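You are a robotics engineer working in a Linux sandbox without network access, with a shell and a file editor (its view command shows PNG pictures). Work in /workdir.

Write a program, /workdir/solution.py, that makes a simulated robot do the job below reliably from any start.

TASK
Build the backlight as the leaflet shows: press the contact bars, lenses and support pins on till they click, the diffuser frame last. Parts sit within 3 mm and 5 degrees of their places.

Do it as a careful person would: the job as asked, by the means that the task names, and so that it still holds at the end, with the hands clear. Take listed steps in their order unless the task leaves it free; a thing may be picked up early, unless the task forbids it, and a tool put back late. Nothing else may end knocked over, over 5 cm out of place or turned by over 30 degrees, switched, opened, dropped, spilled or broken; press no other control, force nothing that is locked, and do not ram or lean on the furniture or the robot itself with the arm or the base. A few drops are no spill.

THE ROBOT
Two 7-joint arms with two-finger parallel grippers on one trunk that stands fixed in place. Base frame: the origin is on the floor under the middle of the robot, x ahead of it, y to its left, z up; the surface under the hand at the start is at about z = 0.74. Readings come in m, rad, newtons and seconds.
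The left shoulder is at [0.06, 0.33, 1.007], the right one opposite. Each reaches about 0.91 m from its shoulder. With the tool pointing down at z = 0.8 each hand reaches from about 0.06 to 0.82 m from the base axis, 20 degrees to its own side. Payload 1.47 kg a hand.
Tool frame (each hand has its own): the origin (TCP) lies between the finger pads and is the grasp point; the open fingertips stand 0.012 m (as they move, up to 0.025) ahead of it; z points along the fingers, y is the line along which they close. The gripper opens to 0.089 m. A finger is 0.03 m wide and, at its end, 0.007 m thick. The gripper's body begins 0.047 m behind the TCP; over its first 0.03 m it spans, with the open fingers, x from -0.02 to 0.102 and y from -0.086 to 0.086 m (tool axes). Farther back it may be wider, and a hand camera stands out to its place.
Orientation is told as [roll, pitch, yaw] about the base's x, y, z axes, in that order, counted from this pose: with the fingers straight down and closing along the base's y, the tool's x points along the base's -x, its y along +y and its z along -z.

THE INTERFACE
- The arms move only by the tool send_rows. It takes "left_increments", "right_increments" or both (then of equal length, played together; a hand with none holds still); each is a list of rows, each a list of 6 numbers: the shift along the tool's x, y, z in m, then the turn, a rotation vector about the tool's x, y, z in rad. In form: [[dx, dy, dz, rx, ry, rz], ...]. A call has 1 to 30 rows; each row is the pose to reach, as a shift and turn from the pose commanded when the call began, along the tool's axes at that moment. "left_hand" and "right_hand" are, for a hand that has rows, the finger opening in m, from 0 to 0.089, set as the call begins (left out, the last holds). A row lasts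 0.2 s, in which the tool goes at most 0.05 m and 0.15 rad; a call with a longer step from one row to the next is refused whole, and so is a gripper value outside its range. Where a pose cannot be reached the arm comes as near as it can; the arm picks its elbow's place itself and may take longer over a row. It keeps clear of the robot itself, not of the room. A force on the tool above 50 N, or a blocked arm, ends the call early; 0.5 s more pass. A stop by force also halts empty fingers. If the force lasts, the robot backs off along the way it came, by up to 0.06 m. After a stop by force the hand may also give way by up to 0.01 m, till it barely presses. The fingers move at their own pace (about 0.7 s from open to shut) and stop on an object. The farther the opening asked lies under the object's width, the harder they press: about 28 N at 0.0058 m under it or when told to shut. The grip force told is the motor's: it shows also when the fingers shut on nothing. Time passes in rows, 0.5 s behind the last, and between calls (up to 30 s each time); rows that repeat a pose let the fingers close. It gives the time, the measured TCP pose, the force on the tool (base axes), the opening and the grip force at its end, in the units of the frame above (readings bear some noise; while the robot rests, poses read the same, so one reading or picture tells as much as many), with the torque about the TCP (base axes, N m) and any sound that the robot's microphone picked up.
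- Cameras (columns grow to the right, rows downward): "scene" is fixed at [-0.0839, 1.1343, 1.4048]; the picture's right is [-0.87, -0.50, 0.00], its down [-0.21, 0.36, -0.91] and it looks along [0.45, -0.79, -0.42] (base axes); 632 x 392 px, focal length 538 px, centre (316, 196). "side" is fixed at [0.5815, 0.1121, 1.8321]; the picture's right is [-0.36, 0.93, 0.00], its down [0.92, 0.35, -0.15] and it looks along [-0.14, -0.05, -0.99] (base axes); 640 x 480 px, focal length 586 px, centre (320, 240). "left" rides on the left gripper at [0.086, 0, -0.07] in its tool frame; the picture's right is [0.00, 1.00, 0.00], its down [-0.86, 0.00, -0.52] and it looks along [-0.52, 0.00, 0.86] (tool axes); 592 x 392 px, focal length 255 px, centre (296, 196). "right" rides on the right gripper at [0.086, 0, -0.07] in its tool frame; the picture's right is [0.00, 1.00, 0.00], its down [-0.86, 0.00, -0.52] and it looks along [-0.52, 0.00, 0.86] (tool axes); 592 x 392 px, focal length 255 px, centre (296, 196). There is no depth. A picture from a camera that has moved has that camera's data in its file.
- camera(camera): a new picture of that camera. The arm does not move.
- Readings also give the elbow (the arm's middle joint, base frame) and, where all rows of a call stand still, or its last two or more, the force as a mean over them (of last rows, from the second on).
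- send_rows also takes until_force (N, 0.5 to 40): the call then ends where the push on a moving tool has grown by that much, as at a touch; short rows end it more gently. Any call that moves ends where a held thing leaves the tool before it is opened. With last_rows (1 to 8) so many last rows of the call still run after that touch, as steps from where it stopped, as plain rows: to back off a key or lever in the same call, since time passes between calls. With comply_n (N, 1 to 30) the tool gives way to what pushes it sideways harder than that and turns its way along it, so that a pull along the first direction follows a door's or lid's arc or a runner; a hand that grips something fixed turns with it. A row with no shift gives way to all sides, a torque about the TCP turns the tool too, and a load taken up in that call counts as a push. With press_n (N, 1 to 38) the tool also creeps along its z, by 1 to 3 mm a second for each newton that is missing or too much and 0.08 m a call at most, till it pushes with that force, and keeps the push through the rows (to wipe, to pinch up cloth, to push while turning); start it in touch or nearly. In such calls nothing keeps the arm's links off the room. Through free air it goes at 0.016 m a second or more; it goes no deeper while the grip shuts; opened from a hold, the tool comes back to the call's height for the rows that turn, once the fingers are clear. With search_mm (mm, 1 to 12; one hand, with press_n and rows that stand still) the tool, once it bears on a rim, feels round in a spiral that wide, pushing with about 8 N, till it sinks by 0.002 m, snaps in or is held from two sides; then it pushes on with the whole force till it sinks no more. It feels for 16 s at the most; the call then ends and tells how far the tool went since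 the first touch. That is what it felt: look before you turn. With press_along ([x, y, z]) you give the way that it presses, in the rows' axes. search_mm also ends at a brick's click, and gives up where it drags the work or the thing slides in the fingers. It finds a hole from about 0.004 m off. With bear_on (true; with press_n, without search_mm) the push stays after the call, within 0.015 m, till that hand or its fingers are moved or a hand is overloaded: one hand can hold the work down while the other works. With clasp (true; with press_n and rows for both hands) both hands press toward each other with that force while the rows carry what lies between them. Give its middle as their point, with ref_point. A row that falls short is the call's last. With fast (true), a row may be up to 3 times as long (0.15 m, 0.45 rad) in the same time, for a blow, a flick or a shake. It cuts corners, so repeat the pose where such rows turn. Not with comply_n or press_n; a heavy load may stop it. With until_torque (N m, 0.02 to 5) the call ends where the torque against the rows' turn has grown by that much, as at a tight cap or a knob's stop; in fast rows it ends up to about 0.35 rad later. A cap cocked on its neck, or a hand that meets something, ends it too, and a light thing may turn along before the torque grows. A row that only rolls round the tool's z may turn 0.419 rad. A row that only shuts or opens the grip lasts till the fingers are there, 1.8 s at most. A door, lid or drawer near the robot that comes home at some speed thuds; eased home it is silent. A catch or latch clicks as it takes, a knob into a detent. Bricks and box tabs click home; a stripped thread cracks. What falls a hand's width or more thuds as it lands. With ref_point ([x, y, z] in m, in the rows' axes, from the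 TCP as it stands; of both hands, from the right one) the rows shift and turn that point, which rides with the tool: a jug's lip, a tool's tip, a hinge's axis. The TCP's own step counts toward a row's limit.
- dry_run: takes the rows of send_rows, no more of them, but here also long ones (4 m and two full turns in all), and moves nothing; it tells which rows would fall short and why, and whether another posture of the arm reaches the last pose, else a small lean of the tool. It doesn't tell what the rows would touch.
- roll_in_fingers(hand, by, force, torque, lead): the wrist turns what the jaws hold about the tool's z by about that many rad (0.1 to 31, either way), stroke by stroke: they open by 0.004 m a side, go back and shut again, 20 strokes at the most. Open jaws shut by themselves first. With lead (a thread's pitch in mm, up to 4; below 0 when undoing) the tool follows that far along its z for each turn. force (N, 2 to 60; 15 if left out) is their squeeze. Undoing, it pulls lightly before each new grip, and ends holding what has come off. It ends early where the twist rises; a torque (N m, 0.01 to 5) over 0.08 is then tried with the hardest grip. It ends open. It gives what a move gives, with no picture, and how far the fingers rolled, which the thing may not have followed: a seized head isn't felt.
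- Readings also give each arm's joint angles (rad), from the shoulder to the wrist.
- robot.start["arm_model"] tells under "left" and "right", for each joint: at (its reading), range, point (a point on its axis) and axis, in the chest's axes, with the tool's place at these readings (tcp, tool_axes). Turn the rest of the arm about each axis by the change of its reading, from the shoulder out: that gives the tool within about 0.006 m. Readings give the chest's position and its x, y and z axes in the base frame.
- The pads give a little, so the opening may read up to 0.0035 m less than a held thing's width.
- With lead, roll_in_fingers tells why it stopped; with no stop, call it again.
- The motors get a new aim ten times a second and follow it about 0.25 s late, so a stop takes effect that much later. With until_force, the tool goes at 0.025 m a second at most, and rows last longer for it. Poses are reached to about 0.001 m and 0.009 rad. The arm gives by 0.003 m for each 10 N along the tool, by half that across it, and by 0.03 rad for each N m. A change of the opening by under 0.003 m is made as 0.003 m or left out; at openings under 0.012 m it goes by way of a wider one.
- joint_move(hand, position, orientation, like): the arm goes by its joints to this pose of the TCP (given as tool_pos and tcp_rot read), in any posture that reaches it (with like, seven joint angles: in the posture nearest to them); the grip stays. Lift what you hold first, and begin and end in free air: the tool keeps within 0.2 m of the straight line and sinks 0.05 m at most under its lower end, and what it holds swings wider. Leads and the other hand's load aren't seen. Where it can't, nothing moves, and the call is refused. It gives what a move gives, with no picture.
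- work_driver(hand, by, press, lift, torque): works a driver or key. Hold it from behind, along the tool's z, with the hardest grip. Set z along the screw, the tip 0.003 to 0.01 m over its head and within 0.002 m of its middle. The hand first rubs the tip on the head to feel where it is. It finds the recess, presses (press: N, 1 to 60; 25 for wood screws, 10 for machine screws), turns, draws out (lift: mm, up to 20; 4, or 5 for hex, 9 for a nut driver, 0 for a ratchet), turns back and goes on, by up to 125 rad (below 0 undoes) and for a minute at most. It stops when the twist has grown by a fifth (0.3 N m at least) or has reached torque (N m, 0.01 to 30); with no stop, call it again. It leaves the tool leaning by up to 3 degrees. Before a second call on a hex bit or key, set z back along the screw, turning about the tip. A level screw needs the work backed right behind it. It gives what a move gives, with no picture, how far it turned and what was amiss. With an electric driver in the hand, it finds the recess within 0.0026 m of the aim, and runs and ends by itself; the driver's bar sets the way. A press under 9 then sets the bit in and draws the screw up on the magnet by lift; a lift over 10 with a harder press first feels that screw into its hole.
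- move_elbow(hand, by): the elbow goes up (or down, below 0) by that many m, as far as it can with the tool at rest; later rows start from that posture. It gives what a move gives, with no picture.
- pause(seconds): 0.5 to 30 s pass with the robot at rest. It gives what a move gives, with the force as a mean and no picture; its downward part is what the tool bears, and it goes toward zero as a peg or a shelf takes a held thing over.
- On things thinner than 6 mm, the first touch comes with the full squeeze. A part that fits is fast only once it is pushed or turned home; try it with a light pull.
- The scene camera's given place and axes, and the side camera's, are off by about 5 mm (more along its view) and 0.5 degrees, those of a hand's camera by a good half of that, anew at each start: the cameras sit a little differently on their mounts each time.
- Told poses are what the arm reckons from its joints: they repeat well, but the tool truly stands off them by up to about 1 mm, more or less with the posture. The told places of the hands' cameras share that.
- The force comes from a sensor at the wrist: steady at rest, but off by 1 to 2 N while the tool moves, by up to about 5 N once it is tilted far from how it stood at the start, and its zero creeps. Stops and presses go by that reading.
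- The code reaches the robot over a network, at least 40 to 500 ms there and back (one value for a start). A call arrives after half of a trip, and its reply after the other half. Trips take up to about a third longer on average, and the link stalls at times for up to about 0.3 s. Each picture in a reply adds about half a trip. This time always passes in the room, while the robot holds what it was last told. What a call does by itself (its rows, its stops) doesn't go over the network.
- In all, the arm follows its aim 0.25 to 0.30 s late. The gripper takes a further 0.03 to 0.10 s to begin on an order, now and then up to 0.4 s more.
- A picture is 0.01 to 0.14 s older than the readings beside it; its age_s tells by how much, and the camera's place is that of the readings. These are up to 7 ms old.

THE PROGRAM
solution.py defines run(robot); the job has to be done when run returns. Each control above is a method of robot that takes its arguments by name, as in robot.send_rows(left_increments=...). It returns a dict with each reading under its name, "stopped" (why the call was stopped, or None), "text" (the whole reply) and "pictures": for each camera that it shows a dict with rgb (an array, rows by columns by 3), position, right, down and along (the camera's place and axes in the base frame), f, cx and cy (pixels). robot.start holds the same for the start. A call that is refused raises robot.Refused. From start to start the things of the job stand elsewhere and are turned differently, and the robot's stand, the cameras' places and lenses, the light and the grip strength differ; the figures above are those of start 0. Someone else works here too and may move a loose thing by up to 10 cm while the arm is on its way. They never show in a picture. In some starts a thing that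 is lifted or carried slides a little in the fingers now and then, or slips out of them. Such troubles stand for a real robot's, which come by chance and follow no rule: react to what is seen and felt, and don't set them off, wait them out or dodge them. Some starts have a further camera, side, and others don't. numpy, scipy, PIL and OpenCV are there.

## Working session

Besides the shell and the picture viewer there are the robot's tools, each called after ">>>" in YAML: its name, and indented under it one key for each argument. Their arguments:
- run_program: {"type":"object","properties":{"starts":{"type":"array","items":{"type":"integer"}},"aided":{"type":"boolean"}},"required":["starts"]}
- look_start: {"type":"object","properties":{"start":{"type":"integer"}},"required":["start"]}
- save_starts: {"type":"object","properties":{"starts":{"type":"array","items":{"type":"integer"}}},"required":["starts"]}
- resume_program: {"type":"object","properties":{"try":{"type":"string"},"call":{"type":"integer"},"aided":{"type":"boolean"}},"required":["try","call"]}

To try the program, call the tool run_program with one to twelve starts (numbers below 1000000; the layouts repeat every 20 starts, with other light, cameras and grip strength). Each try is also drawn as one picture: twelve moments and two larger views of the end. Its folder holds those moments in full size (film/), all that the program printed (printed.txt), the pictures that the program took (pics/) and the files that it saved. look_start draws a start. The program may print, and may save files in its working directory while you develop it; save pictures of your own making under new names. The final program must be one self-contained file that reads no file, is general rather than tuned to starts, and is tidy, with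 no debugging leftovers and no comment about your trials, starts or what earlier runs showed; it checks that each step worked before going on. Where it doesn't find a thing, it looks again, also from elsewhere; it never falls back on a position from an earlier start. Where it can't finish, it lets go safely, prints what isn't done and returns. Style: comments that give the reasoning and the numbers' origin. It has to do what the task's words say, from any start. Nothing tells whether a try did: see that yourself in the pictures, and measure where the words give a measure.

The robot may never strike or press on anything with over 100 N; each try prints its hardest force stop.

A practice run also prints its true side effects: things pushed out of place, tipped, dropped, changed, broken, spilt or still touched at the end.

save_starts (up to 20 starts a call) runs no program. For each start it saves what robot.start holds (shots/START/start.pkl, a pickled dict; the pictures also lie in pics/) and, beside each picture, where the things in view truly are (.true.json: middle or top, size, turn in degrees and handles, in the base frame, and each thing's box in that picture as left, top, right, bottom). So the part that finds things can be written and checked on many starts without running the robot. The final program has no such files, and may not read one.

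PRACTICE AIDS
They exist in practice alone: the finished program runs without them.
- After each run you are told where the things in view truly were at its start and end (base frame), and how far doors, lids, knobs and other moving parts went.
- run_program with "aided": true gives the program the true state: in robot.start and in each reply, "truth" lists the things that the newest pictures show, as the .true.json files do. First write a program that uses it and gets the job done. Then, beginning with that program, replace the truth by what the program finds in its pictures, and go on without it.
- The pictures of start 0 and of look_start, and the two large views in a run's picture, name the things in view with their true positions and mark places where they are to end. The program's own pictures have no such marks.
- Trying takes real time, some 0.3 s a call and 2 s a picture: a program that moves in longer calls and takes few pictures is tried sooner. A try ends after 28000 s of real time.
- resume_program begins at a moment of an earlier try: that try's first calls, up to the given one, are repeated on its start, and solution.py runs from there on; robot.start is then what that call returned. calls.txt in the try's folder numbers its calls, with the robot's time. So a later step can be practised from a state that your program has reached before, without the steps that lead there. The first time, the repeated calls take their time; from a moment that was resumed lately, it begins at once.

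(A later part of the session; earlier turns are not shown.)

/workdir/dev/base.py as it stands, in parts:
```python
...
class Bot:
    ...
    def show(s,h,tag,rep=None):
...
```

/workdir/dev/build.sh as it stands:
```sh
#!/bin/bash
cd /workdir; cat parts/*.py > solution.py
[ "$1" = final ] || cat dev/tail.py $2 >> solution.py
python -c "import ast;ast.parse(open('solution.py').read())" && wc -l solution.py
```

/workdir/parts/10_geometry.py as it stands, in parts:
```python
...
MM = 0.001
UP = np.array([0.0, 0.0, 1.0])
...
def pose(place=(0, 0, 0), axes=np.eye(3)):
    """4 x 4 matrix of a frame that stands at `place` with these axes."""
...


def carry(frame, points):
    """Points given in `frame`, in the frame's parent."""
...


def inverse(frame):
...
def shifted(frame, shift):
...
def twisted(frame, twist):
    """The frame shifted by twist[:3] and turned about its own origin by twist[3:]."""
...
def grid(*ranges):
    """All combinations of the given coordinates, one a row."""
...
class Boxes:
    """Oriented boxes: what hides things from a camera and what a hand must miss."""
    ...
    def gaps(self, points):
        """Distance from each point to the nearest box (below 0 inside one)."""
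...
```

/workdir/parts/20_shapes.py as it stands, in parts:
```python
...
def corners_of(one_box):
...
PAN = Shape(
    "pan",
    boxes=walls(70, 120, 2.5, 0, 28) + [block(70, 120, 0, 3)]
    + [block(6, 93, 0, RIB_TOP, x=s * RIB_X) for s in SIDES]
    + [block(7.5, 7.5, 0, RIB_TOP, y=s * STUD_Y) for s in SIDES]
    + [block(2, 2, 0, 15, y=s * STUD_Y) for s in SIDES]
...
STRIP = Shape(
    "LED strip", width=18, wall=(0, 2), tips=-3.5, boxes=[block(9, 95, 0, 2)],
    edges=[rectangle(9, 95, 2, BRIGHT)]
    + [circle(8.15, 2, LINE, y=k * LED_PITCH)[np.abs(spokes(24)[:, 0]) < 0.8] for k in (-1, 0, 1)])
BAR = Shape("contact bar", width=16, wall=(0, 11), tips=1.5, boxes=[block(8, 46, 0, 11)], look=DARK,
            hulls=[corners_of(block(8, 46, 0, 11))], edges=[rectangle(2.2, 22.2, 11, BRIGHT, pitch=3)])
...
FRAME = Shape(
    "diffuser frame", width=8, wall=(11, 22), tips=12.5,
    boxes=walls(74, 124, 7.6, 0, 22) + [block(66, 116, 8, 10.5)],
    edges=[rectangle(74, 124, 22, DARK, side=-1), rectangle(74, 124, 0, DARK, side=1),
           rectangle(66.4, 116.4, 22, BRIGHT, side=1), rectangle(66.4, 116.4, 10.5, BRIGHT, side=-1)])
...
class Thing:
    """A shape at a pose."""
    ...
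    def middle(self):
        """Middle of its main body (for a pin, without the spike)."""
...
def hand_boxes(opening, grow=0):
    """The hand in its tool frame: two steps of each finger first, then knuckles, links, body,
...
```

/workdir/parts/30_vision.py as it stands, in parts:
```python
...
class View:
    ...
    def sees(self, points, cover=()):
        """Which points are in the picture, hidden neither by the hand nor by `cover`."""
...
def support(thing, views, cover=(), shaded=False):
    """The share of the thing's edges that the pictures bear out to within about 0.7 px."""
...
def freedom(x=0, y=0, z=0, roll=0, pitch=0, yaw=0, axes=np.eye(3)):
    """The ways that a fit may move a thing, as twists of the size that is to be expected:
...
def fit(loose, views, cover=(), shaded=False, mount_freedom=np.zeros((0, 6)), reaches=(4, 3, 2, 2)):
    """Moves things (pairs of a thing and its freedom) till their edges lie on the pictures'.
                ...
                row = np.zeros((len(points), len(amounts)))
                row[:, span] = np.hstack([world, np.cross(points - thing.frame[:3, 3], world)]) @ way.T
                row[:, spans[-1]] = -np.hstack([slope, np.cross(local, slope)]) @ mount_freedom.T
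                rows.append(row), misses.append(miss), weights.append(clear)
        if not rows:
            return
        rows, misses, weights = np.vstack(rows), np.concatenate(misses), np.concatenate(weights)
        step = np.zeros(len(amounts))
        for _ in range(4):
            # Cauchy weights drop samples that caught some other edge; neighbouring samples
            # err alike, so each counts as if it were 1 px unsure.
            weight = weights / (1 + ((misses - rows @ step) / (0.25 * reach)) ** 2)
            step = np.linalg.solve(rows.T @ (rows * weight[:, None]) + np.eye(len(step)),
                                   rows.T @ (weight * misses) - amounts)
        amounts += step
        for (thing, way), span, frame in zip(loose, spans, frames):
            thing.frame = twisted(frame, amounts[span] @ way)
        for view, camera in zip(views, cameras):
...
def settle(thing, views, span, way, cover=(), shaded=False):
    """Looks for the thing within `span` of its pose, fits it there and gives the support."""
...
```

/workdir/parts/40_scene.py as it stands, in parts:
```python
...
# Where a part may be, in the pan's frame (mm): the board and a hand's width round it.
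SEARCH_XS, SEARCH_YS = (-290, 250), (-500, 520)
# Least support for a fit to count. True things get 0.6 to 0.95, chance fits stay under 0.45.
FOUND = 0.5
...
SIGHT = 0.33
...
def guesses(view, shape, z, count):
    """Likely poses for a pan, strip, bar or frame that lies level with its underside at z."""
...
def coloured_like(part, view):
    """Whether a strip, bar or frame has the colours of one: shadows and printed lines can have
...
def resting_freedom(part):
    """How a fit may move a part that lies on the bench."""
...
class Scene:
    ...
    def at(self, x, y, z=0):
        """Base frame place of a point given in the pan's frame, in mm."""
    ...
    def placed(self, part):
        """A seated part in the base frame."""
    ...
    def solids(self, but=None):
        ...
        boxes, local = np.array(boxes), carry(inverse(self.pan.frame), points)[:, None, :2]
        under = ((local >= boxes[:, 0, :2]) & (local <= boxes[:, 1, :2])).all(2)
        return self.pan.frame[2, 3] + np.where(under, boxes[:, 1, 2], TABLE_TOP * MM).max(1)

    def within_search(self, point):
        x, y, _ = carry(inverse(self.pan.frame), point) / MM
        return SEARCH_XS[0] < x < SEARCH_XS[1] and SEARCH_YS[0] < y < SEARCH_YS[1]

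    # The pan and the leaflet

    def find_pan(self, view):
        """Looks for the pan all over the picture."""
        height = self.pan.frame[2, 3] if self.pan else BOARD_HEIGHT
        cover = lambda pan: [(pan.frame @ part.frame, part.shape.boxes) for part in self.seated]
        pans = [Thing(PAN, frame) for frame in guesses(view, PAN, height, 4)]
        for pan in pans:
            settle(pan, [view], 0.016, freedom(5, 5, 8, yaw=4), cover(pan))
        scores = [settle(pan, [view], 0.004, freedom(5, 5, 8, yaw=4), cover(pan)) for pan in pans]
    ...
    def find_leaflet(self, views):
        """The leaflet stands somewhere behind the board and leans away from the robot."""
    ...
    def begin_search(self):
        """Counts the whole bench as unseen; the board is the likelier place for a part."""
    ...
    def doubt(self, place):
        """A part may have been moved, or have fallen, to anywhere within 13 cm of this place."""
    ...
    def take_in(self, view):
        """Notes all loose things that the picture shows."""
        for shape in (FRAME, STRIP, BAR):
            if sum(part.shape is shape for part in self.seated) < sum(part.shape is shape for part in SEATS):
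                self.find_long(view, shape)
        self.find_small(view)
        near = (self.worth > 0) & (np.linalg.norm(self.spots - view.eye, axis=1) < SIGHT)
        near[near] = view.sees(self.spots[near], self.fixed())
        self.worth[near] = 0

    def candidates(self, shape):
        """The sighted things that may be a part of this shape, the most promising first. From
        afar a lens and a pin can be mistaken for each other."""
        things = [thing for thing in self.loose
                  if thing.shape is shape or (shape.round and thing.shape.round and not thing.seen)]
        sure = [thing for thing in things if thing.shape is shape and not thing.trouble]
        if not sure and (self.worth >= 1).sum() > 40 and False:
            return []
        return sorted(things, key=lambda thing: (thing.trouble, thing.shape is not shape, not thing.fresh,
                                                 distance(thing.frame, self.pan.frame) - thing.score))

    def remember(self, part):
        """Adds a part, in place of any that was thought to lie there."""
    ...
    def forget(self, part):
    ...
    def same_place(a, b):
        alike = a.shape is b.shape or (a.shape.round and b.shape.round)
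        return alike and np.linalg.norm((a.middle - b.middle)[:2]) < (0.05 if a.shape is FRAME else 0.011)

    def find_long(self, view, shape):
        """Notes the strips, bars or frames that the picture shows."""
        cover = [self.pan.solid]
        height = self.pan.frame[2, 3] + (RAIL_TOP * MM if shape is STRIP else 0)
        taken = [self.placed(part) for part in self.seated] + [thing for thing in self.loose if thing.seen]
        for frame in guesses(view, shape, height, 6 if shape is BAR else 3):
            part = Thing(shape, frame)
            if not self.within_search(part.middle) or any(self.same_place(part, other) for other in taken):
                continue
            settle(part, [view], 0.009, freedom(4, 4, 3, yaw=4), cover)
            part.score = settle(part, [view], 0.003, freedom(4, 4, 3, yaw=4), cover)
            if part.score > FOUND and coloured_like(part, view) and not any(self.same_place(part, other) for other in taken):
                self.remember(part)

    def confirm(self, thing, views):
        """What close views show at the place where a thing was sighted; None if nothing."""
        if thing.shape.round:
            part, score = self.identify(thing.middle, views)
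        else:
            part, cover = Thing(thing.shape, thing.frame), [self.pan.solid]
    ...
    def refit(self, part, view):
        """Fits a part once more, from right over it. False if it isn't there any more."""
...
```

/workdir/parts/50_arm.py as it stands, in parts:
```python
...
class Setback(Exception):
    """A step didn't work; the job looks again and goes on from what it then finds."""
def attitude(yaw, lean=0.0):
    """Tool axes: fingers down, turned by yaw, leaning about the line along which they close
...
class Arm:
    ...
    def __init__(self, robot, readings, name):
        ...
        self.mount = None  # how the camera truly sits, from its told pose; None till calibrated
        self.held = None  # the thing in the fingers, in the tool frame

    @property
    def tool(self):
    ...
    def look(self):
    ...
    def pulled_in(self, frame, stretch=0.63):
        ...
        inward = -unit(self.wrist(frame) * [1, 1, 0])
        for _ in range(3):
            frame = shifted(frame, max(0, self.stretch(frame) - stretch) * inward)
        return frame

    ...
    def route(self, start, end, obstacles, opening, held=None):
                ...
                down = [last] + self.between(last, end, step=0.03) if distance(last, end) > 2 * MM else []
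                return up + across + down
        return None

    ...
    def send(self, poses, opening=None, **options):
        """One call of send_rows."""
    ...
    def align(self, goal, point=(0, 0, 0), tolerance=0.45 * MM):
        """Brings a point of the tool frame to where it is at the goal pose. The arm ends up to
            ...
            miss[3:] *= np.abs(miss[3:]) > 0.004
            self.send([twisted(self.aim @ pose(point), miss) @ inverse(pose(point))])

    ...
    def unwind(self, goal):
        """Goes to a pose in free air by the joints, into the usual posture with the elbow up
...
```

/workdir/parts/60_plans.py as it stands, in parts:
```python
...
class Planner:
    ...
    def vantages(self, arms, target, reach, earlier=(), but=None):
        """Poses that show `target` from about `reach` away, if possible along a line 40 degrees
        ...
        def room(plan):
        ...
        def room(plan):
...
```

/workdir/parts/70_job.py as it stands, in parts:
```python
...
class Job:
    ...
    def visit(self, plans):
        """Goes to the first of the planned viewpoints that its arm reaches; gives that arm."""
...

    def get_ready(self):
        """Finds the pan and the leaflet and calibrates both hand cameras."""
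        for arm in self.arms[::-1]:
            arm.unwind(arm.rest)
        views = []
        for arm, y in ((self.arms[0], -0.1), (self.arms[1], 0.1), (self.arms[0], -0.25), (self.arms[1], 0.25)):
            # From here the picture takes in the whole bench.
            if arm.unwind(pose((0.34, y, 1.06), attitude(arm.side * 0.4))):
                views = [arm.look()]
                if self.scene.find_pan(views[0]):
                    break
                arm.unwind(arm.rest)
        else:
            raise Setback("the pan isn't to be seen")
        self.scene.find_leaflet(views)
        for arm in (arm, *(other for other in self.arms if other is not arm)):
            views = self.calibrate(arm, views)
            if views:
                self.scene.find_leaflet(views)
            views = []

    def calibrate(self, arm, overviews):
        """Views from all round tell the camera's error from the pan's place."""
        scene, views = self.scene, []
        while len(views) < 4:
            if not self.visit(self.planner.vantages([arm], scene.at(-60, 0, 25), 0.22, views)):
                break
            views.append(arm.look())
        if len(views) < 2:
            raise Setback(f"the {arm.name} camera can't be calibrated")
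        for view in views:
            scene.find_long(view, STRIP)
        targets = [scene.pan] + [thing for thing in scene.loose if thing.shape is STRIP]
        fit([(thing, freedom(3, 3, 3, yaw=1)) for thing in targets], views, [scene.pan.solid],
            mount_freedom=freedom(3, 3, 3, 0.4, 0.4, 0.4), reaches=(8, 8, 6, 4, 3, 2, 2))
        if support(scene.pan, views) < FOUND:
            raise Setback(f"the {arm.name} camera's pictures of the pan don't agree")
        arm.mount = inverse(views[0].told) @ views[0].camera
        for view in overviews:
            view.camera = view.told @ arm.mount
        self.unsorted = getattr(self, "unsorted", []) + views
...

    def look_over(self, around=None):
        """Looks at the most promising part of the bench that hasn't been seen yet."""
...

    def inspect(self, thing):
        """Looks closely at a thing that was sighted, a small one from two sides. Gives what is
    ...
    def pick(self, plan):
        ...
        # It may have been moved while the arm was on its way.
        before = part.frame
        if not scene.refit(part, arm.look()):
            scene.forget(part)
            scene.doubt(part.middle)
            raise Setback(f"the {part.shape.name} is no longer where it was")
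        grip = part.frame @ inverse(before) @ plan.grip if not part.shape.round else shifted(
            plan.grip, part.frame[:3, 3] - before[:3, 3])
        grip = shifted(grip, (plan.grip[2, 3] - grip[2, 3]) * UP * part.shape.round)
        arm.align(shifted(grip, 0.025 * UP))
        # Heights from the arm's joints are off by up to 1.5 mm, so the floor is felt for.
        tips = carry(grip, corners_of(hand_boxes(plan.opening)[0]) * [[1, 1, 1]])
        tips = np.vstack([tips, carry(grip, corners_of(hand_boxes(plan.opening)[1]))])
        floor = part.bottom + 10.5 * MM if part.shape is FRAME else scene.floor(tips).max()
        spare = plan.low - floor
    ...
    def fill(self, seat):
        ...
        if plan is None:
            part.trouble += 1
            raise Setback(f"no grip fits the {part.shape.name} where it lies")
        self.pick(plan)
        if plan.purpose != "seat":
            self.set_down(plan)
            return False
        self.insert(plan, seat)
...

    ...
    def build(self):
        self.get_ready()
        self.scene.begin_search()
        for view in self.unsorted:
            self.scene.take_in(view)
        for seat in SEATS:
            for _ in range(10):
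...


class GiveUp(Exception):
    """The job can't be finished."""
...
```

```bash
cd /workdir && cat dev/tail.py dev/lab.py; ls runs dev
```

```text
# ================= dev tail
import pickle as _pk, time as _time, traceback as _tb, json as _json
_run = run
_T = {'truth': None, 'pic': 0, 'call': 0, 't': 0}
def _r(a, k=1): return np.round(np.asarray(a) * 1000, k).tolist()
def _desc(T): return f"{T.shape.name.split()[-1]} {_r(T.middle)} t{np.degrees(T.tilt):.0f} h{np.degrees(heading(T.axis if T.shape.round and 0.1<T.tilt<3 else T.frame[:3,0])):.1f}"
def _true(T):
    if not _T['truth']: return ''
    key = {STRIP: 'strip', BAR: 'bar', LENS: 'lens', PIN: 'pin', FRAME: 'frame', PAN: 'pan'}[T.shape]
    ts = [t for t in _T['truth'] if t['name'].endswith(('lens', 'pin') if T.shape.round else key)]
    if not ts: return ' TRUE none'
    c = carry(T.frame, {STRIP: 2, BAR: 5.5, LENS: 4.5, PIN: 8.75, FRAME: 11, PAN: 14}[T.shape] * MM * UP)
    t = min(ts, key=lambda t: np.linalg.norm(t['centre'] - c))
    return f" TRUE {t['name'].split()[-1]} err{_r(c - t['centre'])} t{t['tilt']} y{t['yaw']}"
import builtins as _b
_L = []
def _log(*a): _L.append(f"[{_T['call']} p{_T['pic']} {_T['t']:.0f}s] " + ' '.join(map(str, a)))
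def print(*a): _log(*a); _b.print(_L[-1][:150] if 'Traceback' not in _L[-1] else _L[-1][-700:])
class _Rec:
    def __init__(s, robot):
        s.r, s.start, s.Refused, s.log = robot, robot.start, robot.Refused, []
        s.keep('start', {}, robot.start)
    def keep(s, name, args, rep):
        d = {k: v for k, v in rep.items() if k != 'pictures' and (k != 'truth' or name in ('camera', 'start'))}
        d['text'] = '\n'.join(t for t in d['text'].split('\n') if not t.startswith(('left_', 'right_', 'chest', 'truth')))
        d['pictures'] = {c: dict(p, rgb=_T['pic']) for c, p in rep.get('pictures', {}).items() if name == 'camera'}
        s.log.append((name, args, d))
    def __getattr__(s, name):
        def call(**args):
            try: rep = getattr(s.r, name)(**args)
            except s.Refused as e:
                s.log.append((name, args, str(e))); _log('REFUSED', name, e); raise
            s.keep(name, args, rep); _T['call'] += 1; _T['t'] = rep.get('t', _T['t'])
            if name == 'camera': _T['pic'] += 1; _T['truth'] = rep.get('truth')
            x = ' | '.join(t for t in rep['text'].split('\n') if t and not t.startswith(('t:', 'left_', 'right_', 'chest', 'left joints', 'right joints', 'truth', 'head pan')))
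            if name != 'camera' and x and 'every row is in reach' not in x:
                h = 'left' if 'left_increments' in args or args.get('hand') == 'left' else 'right'
                if 'until_force' in args and rep['stopped'] and '|' not in x: x = 'touch'
                _log('   ', name, {k: v for k, v in args.items() if k in ('press_n', 'search_mm')} or '', x[:230], _r(rep.get(h + '_tool_pos', 0)), rep.get(h + '_force'))
            return rep
        return call
def _wrap(cls, name, after=None, before=None):
    f = getattr(cls, name)
    def g(*a, **k):
        if before: before(*a, **k)
        t0 = _time.process_time(); r = f(*a, **k); _T[name] = _T.get(name, 0) + _time.process_time() - t0
        if after: after(r, *a, **k)
        return r
    setattr(cls, name, g)
def _tw(F): return np.round(np.r_[F[:3, 3] * 1000, np.degrees(Rotation.from_matrix(F[:3, :3]).as_rotvec())], 1).tolist()
def _yl(F): return f"{_r(F[:3,3],0)} yaw{np.degrees(heading(F[:3,1]))-90:.0f} lean{np.degrees(np.arcsin(F[2,0])):.0f}"
_wrap(Job, 'calibrate', lambda r, j, arm, *a: _log('calib', arm.name, _tw(arm.mount), 'pan', _tw(j.scene.pan.frame), _true(j.scene.pan)))
_wrap(Job, 'get_ready', lambda r, j: _log('leaflet', _tw(inverse(j.scene.pan.frame) @ j.scene.leaflet.frame), j.scene.leaflet.shape is LEAFLET))
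_wrap(Scene, 'confirm', lambda r, s, t, v: _log('confirm', _desc(t), '->', r and f'{_desc(r)} s{r.score:.2f}', _true(r or t)))
_wrap(Scene, 'refit', lambda r, s, p, v: _log('  refit', r, _desc(p), _true(p)))
_wrap(Scene, 'fit_held', lambda r, s, p, v: _log('  held', f's{r:.2f}', _tw(inverse(v.tool) @ p.frame), _true(p), 'pan', _tw(s.pan.frame)))
_wrap(Scene, 'take_in')
_wrap(Job, 'look_over', lambda r, j, *a: _log('look_over', r, [_desc(t) + f' s{t.score:.2f}' for t in j.scene.loose if not t.seen]))
_wrap(Job, 'choose', lambda p, j, part, seat: _log('  plan', p and f"{p.arm.name} {p.purpose} {p.style[1:]} open{p.opening*1000:.0f} grip {_yl(p.grip)} release {_yl(p.release)}"))
_wrap(Job, 'pick', lambda r, j, p: _log('  picked', _tw(p.arm.held.frame), 'w', p.arm.opening))
_wrap(Arm, 'lower', None, lambda a, *x, **k: a.held and _log('  lower from', _tw(a.load.frame)[:3]))
_wrap(Job, 'check_seat', lambda r, j, arm, seat: _log('SEATED', _desc(j.scene.placed(seat)), _true(j.scene.placed(seat))))
def run(robot):
    rec = _Rec(robot)
    try: _run(rec)
    except Exception: print(_tb.format_exc())
    finally:
        _log('cpu', {k: round(v) for k, v in _T.items() if isinstance(v, float)}, round(_time.process_time()))
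        if type(robot).__name__ != 'Replay': open('rec.pkl', 'wb').write(__import__('zlib').compress(_pk.dumps(rec.log))); open('log.txt', 'w').write('\n'.join(_L) + '\n')
import glob,pickle,sys,time,json,os
exec(''.join(open(f).read() for f in sorted(glob.glob('/workdir/parts/*.py'))))
np.set_printoptions(precision=2,suppress=True,linewidth=160)
R0=np.diag([-1.,1,-1])
def load(f): return pickle.load(open(f,'rb'))
def oldview(f,mount=np.eye(4),h='right'):
    P=load(f); s=P['state']; tool=pose(s[h+'_tool_pos'],Rotation.from_euler('xyz',s[h+'_tcp_rot']).as_matrix()@R0)
    v=View(P,mount,tool,s[h+'_grip_width']); v.truth=P.get('truth'); v.name=f[-12:-4]; return v
def from_truth(t):
    sh={'led strip':STRIP,'contact bar':BAR,'led lens':LENS,'support pin':PIN,'diffuser frame':FRAME,'backlight pan':PAN}.get(t['name'])
    if sh is None: return None
    hz={STRIP:2,BAR:5.5,LENS:4.5,PIN:8.75,FRAME:11,PAN:14}[sh]*MM; a=np.radians(t['yaw'])
    R=turn([0,0,a+(0 if sh is BAR or sh.round else np.pi/2)])
    if t['tilt'] and sh.round: R=R@turn([0,np.radians(t['tilt']),0])
    return Thing(sh,pose(np.array(t['centre'])-hz*R[:,2],R))
def overlay(v,things,cover=(),sc=2,crop=None,boxes=(),shaded=False,gamma=.7):
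    im=cv2.resize(v.rgb,None,fx=sc,fy=sc,interpolation=cv2.INTER_CUBIC); im=(np.clip(im/255,0,1)**gamma*255).astype('uint8')[:,:,::-1].copy()
    S=lambda p:tuple(np.round(((p+.5)*sc-.5)*16).astype(int))
    for t in things:
        p,n,l=v.edges(t,cover,shaded)
        if not len(p): continue
        o,c=v.match(p,n,l,2)
        for q,oo,cc in zip(v.project(p),o,c): cv2.circle(im,S(q),12,(0,255,0) if abs(oo)<.7 and cc>.4 else (0,0,255),-1,cv2.LINE_AA,4)
    for F,B in boxes:
        for b in B:
            c=carry(F,corners_of(b))
            for i in range(8):
                for j in(1,2,4):
                    if not i&j:
                        L=np.linspace(c[i],c[i|j],20); L=L[v.local(L)[:,2]>.02]
                        if len(L)>1: cv2.line(im,S(v.project(L[0])),S(v.project(L[-1])),(255,0,255),1,cv2.LINE_AA,4)
    if crop is not None:
        (u,w),r=v.project(np.array(crop[0])),crop[1]; im=cv2.getRectSubPix(im,(2*r*sc,2*r*sc),(float(u*sc),float(w*sc)))
    cv2.putText(im,getattr(v,'name',''),(3,12),0,.45,(0,255,255),1)
    return im
def save(ims,n,f='/workdir/pics/m.png'):
    h=max(i.shape[0] for i in ims); w=max(i.shape[1] for i in ims)
    W=np.zeros((h*((len(ims)+n-1)//n),w*n,3),np.uint8)
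    for k,i in enumerate(ims): W[k//n*h:k//n*h+i.shape[0],k%n*w:k%n*w+i.shape[1]]=i
    cv2.imwrite(f,W)
def tw(F): return np.r_[F[:3,3]*1000,np.degrees(Rotation.from_matrix(F[:3,:3]).as_rotvec())]
def rundir(r): return sorted(glob.glob(f'/workdir/runs/{r}*'))[0] if not os.path.isdir(r) else r
import zlib
def picfiles(r): return sorted((f for f in glob.glob(rundir(r)+'/pics/*.png') if not os.path.basename(f).startswith('000_')),key=lambda f:int(os.path.basename(f).split('_')[0]))
def loadrec(r): return pickle.loads(zlib.decompress(open(rundir(r)+'/rec.pkl','rb').read()))
def decode(rep,r):
    rep=dict(rep); rep['pictures']={c:dict(p,rgb=cv2.imread(picfiles(r)[p['rgb']])[:,:,::-1].copy()) for c,p in rep['pictures'].items()}; return rep
def jsonviews(r):
    out=[]
    for f in picfiles(r):
        P=json.load(open(f[:-3]+'json')); P['rgb']=cv2.imread(f)[:,:,::-1].copy(); v=View(P,np.eye(4),np.eye(4),.0889); v=View(P,np.eye(4),v.told@inverse(CAMERA),.088); v.name=f'p{len(out)+1}'; out.append(v)
    return out
def recviews(r,mounts={}):
    """all pictures of a try; index = picture number - 1"""
    R={}; out=[]
    for name,args,rep in loadrec(r):
        if isinstance(rep,str): continue
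        R.update(rep)
        if name=='camera':
            h=args['camera']; tool=pose(R[h+'_tool_pos'],Rotation.from_euler('xyz',R[h+'_tcp_rot']).as_matrix()@R0)
            v=View(decode(rep,r)['pictures'][h],mounts.get(h,np.eye(4)),tool,R[h+'_grip_width']); v.truth=rep.get('truth'); v.h=h; v.w=R[h+'_grip_width']; v.name=f'p{len(out)+1}'; out.append(v)
    return out
class End(BaseException): pass
class Replay:
    replay=True
    class Refused(Exception): pass
    def __init__(s,r,stop=10**9): s.log=loadrec(r); s.start=s.log[0][2]; s.k=1; s.r=r; s.stop=stop
    def __getattr__(s,name):
        def call(**a):
            if s.k>=len(s.log) or s.k>s.stop: raise End('end')
            n,args,rep=s.log[s.k]
            if n!=name: raise End(f'diverged at {s.k}: {name} vs {n}')
            s.k+=1
            if isinstance(rep,str): raise s.Refused(rep)
            return decode(rep,s.r)
        return call
def replay(r,stop=10**9,patch=None):
    """runs the try's own solution.py on its recorded replies; gives its namespace, with the job as J"""
    N={'__name__':'x'}; exec(open(rundir(r)+'/solution.py').read(),N); N['_wrap'](N['Job'],'__init__',lambda _,j,*a:N.update(J=j))
    if patch: patch(N)
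    try: N['run'](Replay(r,stop))
    except End as e: print(e)
    return N
dev:
base.py
build.sh
cal1.py
cal3.npy
crops.py
lab.py
meas.py
mont.py
mount.py
mount26.npy
mount29.npy
mount3.npy
mount32.npy
mount37.npy
off.py
pan26.npy
pan29.npy
pan32.npy
pan37.npy
t1.py
t2.py
t3.py
t4.py
t5.py
t6.py
t7.py
t8.py
tail.py
v1.py
x1.py
zoom.py

runs:
002_start3
003_start3
004_start3
005_start3
006_start26
006_start29
006_start32
006_start37
007_start3
008_start29
009_start29
010_start29
011_start23
011_start30
012_start29
013_start29
```

View /workdir/start0/pics/000_scene.png

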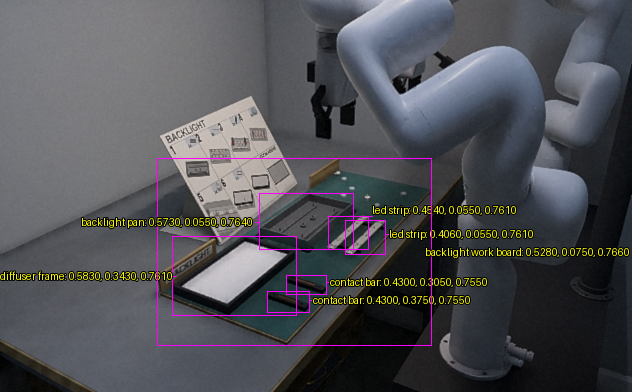

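View /workdir/start0/pics/000_side.png

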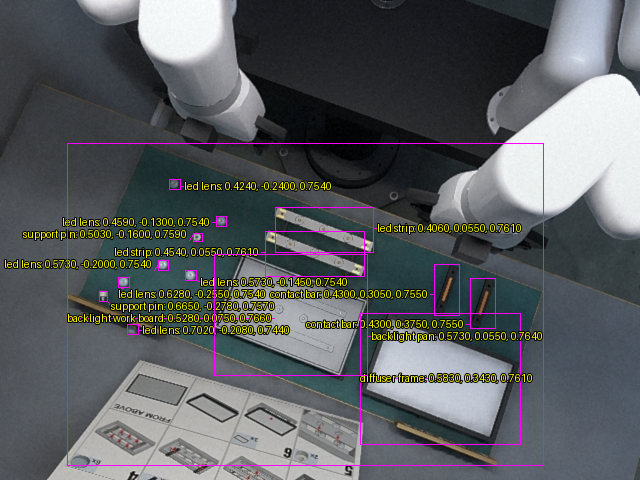

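```bash
cd /workdir && python - <<'EOF'
import re
def sub(f, a, b, n=1):
    s = open(f).read(); assert s.count(a) >= 1, (f, a); open(f, 'w').write(s.replace(a, b) if n == 0 else s.replace(a, b, n))
f='parts/40_scene.py'
sub(f, "SEARCH_XS, SEARCH_YS = (-290, 250), (-500, 520)", "SEARCH_XS, SEARCH_YS = (-235, 250), (-500, 520)")
sub(f, '''        """Notes all loose things that the picture shows."""
''', '''        """Notes all loose things that the picture shows, and drops those that it shows to be gone."""
        self.loose = [thing for thing in self.loose if not self.is_gone(thing, view)]
''')
sub(f, '''    def candidates(self, shape):''', '''    def is_gone(self, thing, view):
        """Whether the picture shows the thing's place well, but not the thing."""
        cover = self.solids(but=thing)
        near = np.linalg.norm(thing.middle - view.eye) < (0.8 if thing.shape.round else 1.3) * SIGHT
        if not near or self.share_in_view(thing, view, cover) < 0.75:
            return False
        return settle(Thing(thing.shape, thing.frame), [view], 0.004, resting_freedom(thing), cover) < FOUND - 0.15

    @staticmethod
    def share_in_view(thing, view, cover):
        """The share of a thing's upper face that the picture would show."""
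        low, high = thing.shape.corners.min(0), thing.shape.corners.max(0)
        points = carry(thing.frame, grid(*np.linspace(low, high, 5).T[:2], [(low[2] + high[2]) / 2]))
        points[:, 2] = carry(thing.frame, thing.shape.corners)[:, 2].max()
        return view.sees(points, cover).mean()

    def candidates(self, shape):''')
sub(f, '''        sure = [thing for thing in things if thing.shape is shape and not thing.trouble]
        if not sure and (self.worth >= 1).sum() > 40 and False:
            return []
''', '')
sub(f, '''        alike = a.shape is b.shape or (a.shape.round and b.shape.round)
        return alike and np.linalg.norm((a.middle - b.middle)[:2]) < (0.05 if a.shape is FRAME else 0.011)
''', '''        if a.shape.round and b.shape.round:
            return np.linalg.norm((a.middle - b.middle)[:2]) < 0.011
        return a.shape is b.shape and Boxes([a.solid]).room(*b.solid, MM) < -MM
''')
sub(f, '''        taken = [self.placed(part) for part in self.seated] + [thing for thing in self.loose if thing.seen]
        for frame in guesses(view, shape, height, 6 if shape is BAR else 3):
            part = Thing(shape, frame)
            if not self.within_search(part.middle) or any(self.same_place(part, other) for other in taken):
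                continue
            settle(part, [view], 0.009, freedom(4, 4, 3, yaw=4), cover)
            part.score = settle(part, [view], 0.003, freedom(4, 4, 3, yaw=4), cover)
            if part.score > FOUND and coloured_like(part, view) and not any(self.same_place(part, other) for other in taken):
                self.remember(part)
''', '''        for frame in guesses(view, shape, height, 6 if shape is BAR else 3):
            part = Thing(shape, frame)
            if not self.within_search(part.middle) or self.in_pan(part.middle):
                continue
            settle(part, [view], 0.009, freedom(4, 4, 3, yaw=4), cover)
            score = settle(part, [view], 0.003, freedom(4, 4, 3, yaw=4), cover)
            # A piece of it fits in more ways than one.
            share = self.share_in_view(part, view, cover)
            part.score = score * share
            rivals = [other for other in self.loose if self.same_place(part, other)]
            if (score > FOUND and share > 0.5 and coloured_like(part, view)
                    and not any(other.seen or other.score > part.score for other in rivals)):
                self.remember(part)
''')
sub(f, '''    # The pan and the leaflet
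''', '''    def in_pan(self, point):
        return (np.abs(carry(inverse(self.pan.frame), point)[:2]) < PAN.corners.max(0)[:2]).all()

    # The pan and the leaflet
''')
f='parts/50_arm.py'
sub(f, '''        self.held = None  # the thing in the fingers, in the tool frame
''', '''        self.held = None  # the thing in the fingers, in the tool frame
        self.width = 0  # the opening with which they first held it
''')
sub(f, "return up + across + down\n", "return up + across + down + [end, end]\n")
sub(f, '''            self.send([twisted(self.aim @ pose(point), miss) @ inverse(pose(point))])''',
 '''            # The arm moves in steps of about 1 mm, so a full correction would overshoot.
            self.send([twisted(self.aim @ pose(point), 0.65 * miss) @ inverse(pose(point))])''')
sub(f, "        for _ in range(3):\n            miss = twist", "        for _ in range(4):\n            miss = twist")
f='parts/70_job.py'
s=open(f).read()
a=s.index("    def get_ready(self):"); b=s.index("    def look_over(")
s=s[:a]+'''    def get_ready(self):
        """Finds the pan and the leaflet and calibrates both hand cameras."""
        scene = self.scene
        for arm in self.arms[::-1]:
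            arm.unwind(arm.rest)
        first, overview = self.survey()
        scene.find_leaflet([overview])
        views = self.calibrate(first)
        overview.camera = overview.told @ first.mount
        scene.find_leaflet(views + [overview])
        for arm in self.arms:
            if arm is not first:
                views += self.calibrate(arm)
        scene.begin_search()
        for view in views:
            scene.take_in(view)

    def survey(self):
        """Looks for the pan from 0.38 m over the table, where a picture takes in the whole bench."""
        for y, arm in itertools.product((0.1, 0.25), self.arms):
            if arm.unwind(pose((0.34, arm.side * y, 1.06), attitude(arm.side * 0.4))):
                view = arm.look()
                if self.scene.find_pan(view):
                    return arm, view
                arm.unwind(arm.rest)
        raise GiveUp("the pan isn't to be seen")

    def calibrate(self, arm):
        """Views from all round tell the camera's error from the pan's place."""
        scene, views = self.scene, []
        while len(views) < 4 and self.visit(self.planner.vantages([arm], scene.at(-60, 0, 25), 0.22, views)):
            views.append(arm.look())
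        for view in views:
            scene.find_long(view, STRIP)
        targets = [scene.pan] + [thing for thing in scene.loose if thing.shape is STRIP]
        fit([(thing, freedom(3, 3, 3, yaw=1)) for thing in targets], views, [scene.pan.solid],
            mount_freedom=freedom(3, 3, 3, 0.4, 0.4, 0.4), reaches=(8, 8, 6, 4, 3, 2, 2))
        if len(views) < 2 or support(scene.pan, views) < FOUND:
            raise GiveUp(f"the {arm.name} camera can't be calibrated")
        arm.mount = inverse(views[0].told) @ views[0].camera
        return views

'''+s[b:]
a=s.index("        before = part.frame\n"); b=s.index("        arm.align(shifted(grip, 0.025 * UP))")
s=s[:a]+'''        if not scene.refit(part, arm.look()):
            scene.forget(part)
            scene.doubt(part.middle)
            raise Setback(f"the {part.shape.name} is no longer where it was")
        grip = part.frame @ inverse(plan.hold)
        grip[2, 3] = plan.grip[2, 3]
'''+s[b:]
s=s.replace('''        tips = carry(grip, corners_of(hand_boxes(plan.opening)[0]) * [[1, 1, 1]])
        tips = np.vstack([tips, carry(grip, corners_of(hand_boxes(plan.opening)[1]))])
''','''        tips = carry(grip, np.vstack([corners_of(finger) for finger in hand_boxes(plan.opening)[:2]]))
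''')
s=s.replace('''            part.trouble += 1
''','''            part.trouble += 1
            # What seems to be in the way may have been sighted wrongly.
            for other in list(self.scene.loose):
                if not other.seen and Boxes([other.solid]).gaps(part.middle[None])[0] < 0.07:
                    self.inspect(other)
''')
s=s.replace('''        self.scene.begin_search()
        for view in self.unsorted:
            self.scene.take_in(view)
''','')
open(f,'w').write(s)
EOF
dev/build.sh dev
```

```text
1861 solution.py
```

>>> run_program:
  starts: [23,30,21]
  aided: true

```text
start 23: the program ran to its end; ended at 767 s after 532 calls; force stops 0; side effects: none; picture: runs/014_start23/film.png
truly, at the start (base frame, m): led strip middle [0.306, -0.095, 0.761], turned -90.0 degrees; led strip middle [0.354, -0.095, 0.761], turned -90.0 degrees; led lens middle [0.473, -0.295, 0.754], turned -90.0 degrees; led lens middle [0.473, -0.35, 0.754], turned -90.0 degrees; led lens middle [0.563, -0.351, 0.754], turned 89.0 degrees; led lens middle [0.317, -0.316, 0.754], turned 131.0 degrees; led lens middle [0.563, -0.469, 0.754], turned -27.0 degrees; led lens middle [0.528, -0.405, 0.754], turned -90.0 degrees; support pin middle [0.403, -0.31, 0.759], turned -90.0 degrees; contact bar middle [0.33, 0.225, 0.755], turned -90.0 degrees; support pin middle [0.434, -0.338, 0.757], turned 39.0 degrees; contact bar middle [0.33, 0.155, 0.755], turned -90.0 degrees; diffuser frame middle [0.483, 0.193, 0.761], turned -90.0 degrees; backlight work board middle [0.428, -0.075, 0.766], turned -90.0 degrees; backlight pan middle [0.473, -0.095, 0.764], turned -90.0 degrees; backlight leaflet middle [0.737, -0.059, 0.873], turned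 -84.0 degrees
truly, at the end (base frame, m): led strip middle [0.441, -0.095, 0.762], turned -90.0 degrees; led strip middle [0.507, -0.096, 0.762], turned -90.0 degrees; led lens middle [0.32, -0.146, 0.759], turned -177.0 degrees; led lens middle [0.473, -0.35, 0.754], turned -90.0 degrees; led lens middle [0.563, -0.351, 0.754], turned 89.0 degrees; led lens middle [0.318, -0.036, 0.759], turned 173.0 degrees; led lens middle [0.563, -0.469, 0.754], turned -27.0 degrees; led lens middle [0.528, -0.405, 0.754], turned -90.0 degrees; support pin middle [0.403, -0.31, 0.759], turned -90.0 degrees; contact bar middle [0.474, -0.179, 0.767], turned -90.0 degrees; support pin middle [0.435, -0.341, 0.757], turned -64.0 degrees; contact bar middle [0.474, -0.013, 0.767], turned -90.0 degrees; diffuser frame middle [0.483, 0.193, 0.761], turned -90.0 degrees; backlight pan middle [0.474, -0.096, 0.764], turned -90.0 degrees; backlight work board middle [0.428, -0.075, 0.766], turned -90.0 degrees
[93 p21 145s] Setback: no grip fits the contact bar where it lies.
[222 p39 333s] Setback: the right arm stopped short: None.
[337 p51 453s] Setback: the left arm stopped short: None.
[452 p63 643s] Setback: the lens doesn't go home.
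[530 p73 759s] Setback: no grip fits the lens where it lies.
[530 p73 759s] Not done: the lens can't be fitted.

start 30: the program ran to its end; ended at 1120 s after 712 calls; force stops 0; side effects: none; picture: runs/014_start30/film.png
truly, at the start (base frame, m): led strip middle [0.306, -0.095, 0.761], turned -90.0 degrees; led strip middle [0.354, -0.095, 0.761], turned -90.0 degrees; led lens middle [0.473, -0.295, 0.754], turned -90.0 degrees; led lens middle [0.473, -0.35, 0.754], turned -90.0 degrees; led lens middle [0.341, -0.389, 0.754], turned -138.0 degrees; led lens middle [0.437, -0.289, 0.754], turned -34.0 degrees; led lens middle [0.564, -0.375, 0.754], turned 180.0 degrees; led lens middle [0.528, -0.405, 0.754], turned -90.0 degrees; support pin middle [0.403, -0.31, 0.759], turned -90.0 degrees; contact bar middle [0.33, 0.225, 0.755], turned -90.0 degrees; support pin middle [0.403, -0.38, 0.759], turned -90.0 degrees; contact bar middle [0.33, 0.155, 0.755], turned -90.0 degrees; diffuser frame middle [0.483, 0.193, 0.761], turned -90.0 degrees; backlight work board middle [0.428, -0.075, 0.766], turned -90.0 degrees; backlight pan middle [0.473, -0.095, 0.764], turned -90.0 degrees; backlight leaflet middle [0.739, -0.012, 0.873], turned -81.0 degrees
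truly, at the end (base frame, m): led strip middle [0.441, -0.096, 0.762], turned -90.0 degrees; led strip middle [0.507, -0.096, 0.762], turned -90.0 degrees; led lens middle [0.473, -0.295, 0.754], turned -90.0 degrees; led lens middle [0.315, -0.134, 0.754], turned 80.0 degrees; led lens middle [0.319, -0.058, 0.754], turned 111.0 degrees; led lens middle [0.507, -0.048, 0.766], turned -129.0 degrees; led lens middle [0.564, -0.375, 0.754], turned 180.0 degrees; led lens middle [0.528, -0.405, 0.754], turned -90.0 degrees; support pin middle [0.403, -0.31, 0.759], turned -90.0 degrees; contact bar middle [0.474, -0.179, 0.767], turned -90.0 degrees; support pin middle [0.403, -0.38, 0.759], turned -90.0 degrees; contact bar middle [0.474, -0.013, 0.767], turned -90.0 degrees; diffuser frame middle [0.483, 0.193, 0.761], turned -90.0 degrees; backlight pan middle [0.474, -0.096, 0.764], turned -90.0 degrees; backlight work board middle [0.428, -0.075, 0.766], turned -90.0 degrees
[112 p24 169s] Setback: no grip fits the contact bar where it lies.
[406 p65 659s] Setback: the lens doesn't go home.
[598 p93 948s] Setback: no grip fits the lens where it lies.
[710 p108 1116s] Not done: the lens can't be fitted.

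start 21: the program ran to its end; ended at 39 s after 21 calls; force stops 0; side effects: none; picture: runs/014_start21/film.png
truly, at the start (base frame, m): led strip middle [0.306, 0.005, 0.761], turned -90.0 degrees; led strip middle [0.354, 0.005, 0.761], turned -90.0 degrees; led lens middle [0.473, -0.195, 0.754], turned -90.0 degrees; led lens middle [0.473, -0.25, 0.754], turned -90.0 degrees; led lens middle [0.352, -0.152, 0.754], turned 115.0 degrees; led lens middle [0.578, -0.389, 0.744], turned -131.0 degrees; led lens middle [0.528, -0.305, 0.754], turned -90.0 degrees; support pin middle [0.403, -0.21, 0.759], turned -90.0 degrees; contact bar middle [0.356, 0.399, 0.755], turned -81.0 degrees; support pin middle [0.314, -0.274, 0.757], turned 68.0 degrees; contact bar middle [0.329, 0.232, 0.755], turned 98.0 degrees; diffuser frame middle [0.504, 0.341, 0.761], turned -91.0 degrees; backlight pan middle [0.473, 0.005, 0.764], turned -90.0 degrees; backlight work board middle [0.428, 0.025, 0.766], turned -90.0 degrees; backlight leaflet middle [0.726, 0.032, 0.873], turned -87.0 degrees
truly, at the end (base frame, m): led strip middle [0.306, 0.005, 0.761], turned -90.0 degrees; led strip middle [0.354, 0.005, 0.761], turned -90.0 degrees; led lens middle [0.473, -0.195, 0.754], turned -90.0 degrees; led lens middle [0.473, -0.25, 0.754], turned -90.0 degrees; led lens middle [0.352, -0.152, 0.754], turned 115.0 degrees; led lens middle [0.578, -0.389, 0.744], turned -131.0 degrees; led lens middle [0.528, -0.305, 0.754], turned -90.0 degrees; support pin middle [0.403, -0.21, 0.759], turned -90.0 degrees; contact bar middle [0.356, 0.399, 0.755], turned -81.0 degrees; support pin middle [0.314, -0.274, 0.757], turned 68.0 degrees; contact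 bar middle [0.329, 0.232, 0.755], turned 98.0 degrees; diffuser frame middle [0.504, 0.341, 0.761], turned -91.0 degrees; backlight pan middle [0.473, 0.005, 0.764], turned -90.0 degrees; backlight work board middle [0.428, 0.025, 0.766], turned -90.0 degrees
[19 p5 37s] Not done: the right arm stopped short: stopped in row 3 (right hand): the arm was blocked (forearm on something outside); the commanded po
[21 p5 38s] Traceback (most recent call last):
  File "solution.py", line 1857, in run
    try: _run(rec)
         ~~~~^^^^^
  File "solution.py", line 1790, in run
    job.park(arm)
    ~~~~~~~~^^^^^
  File "solution.py", line 1451, in park
    arm.follow(rows)
    ~~~~~~~~~~^^^^^^
  File "solution.py", line 1088, in follow
    raise Setback(f"the {self.name} arm stopped short: {reply['stopped']}")
<run_path>.Setback: the right arm stopped short: stopped in row 2 (right hand): the arm was blocked (forearm on something outside); the commanded pose is now the measured one
```

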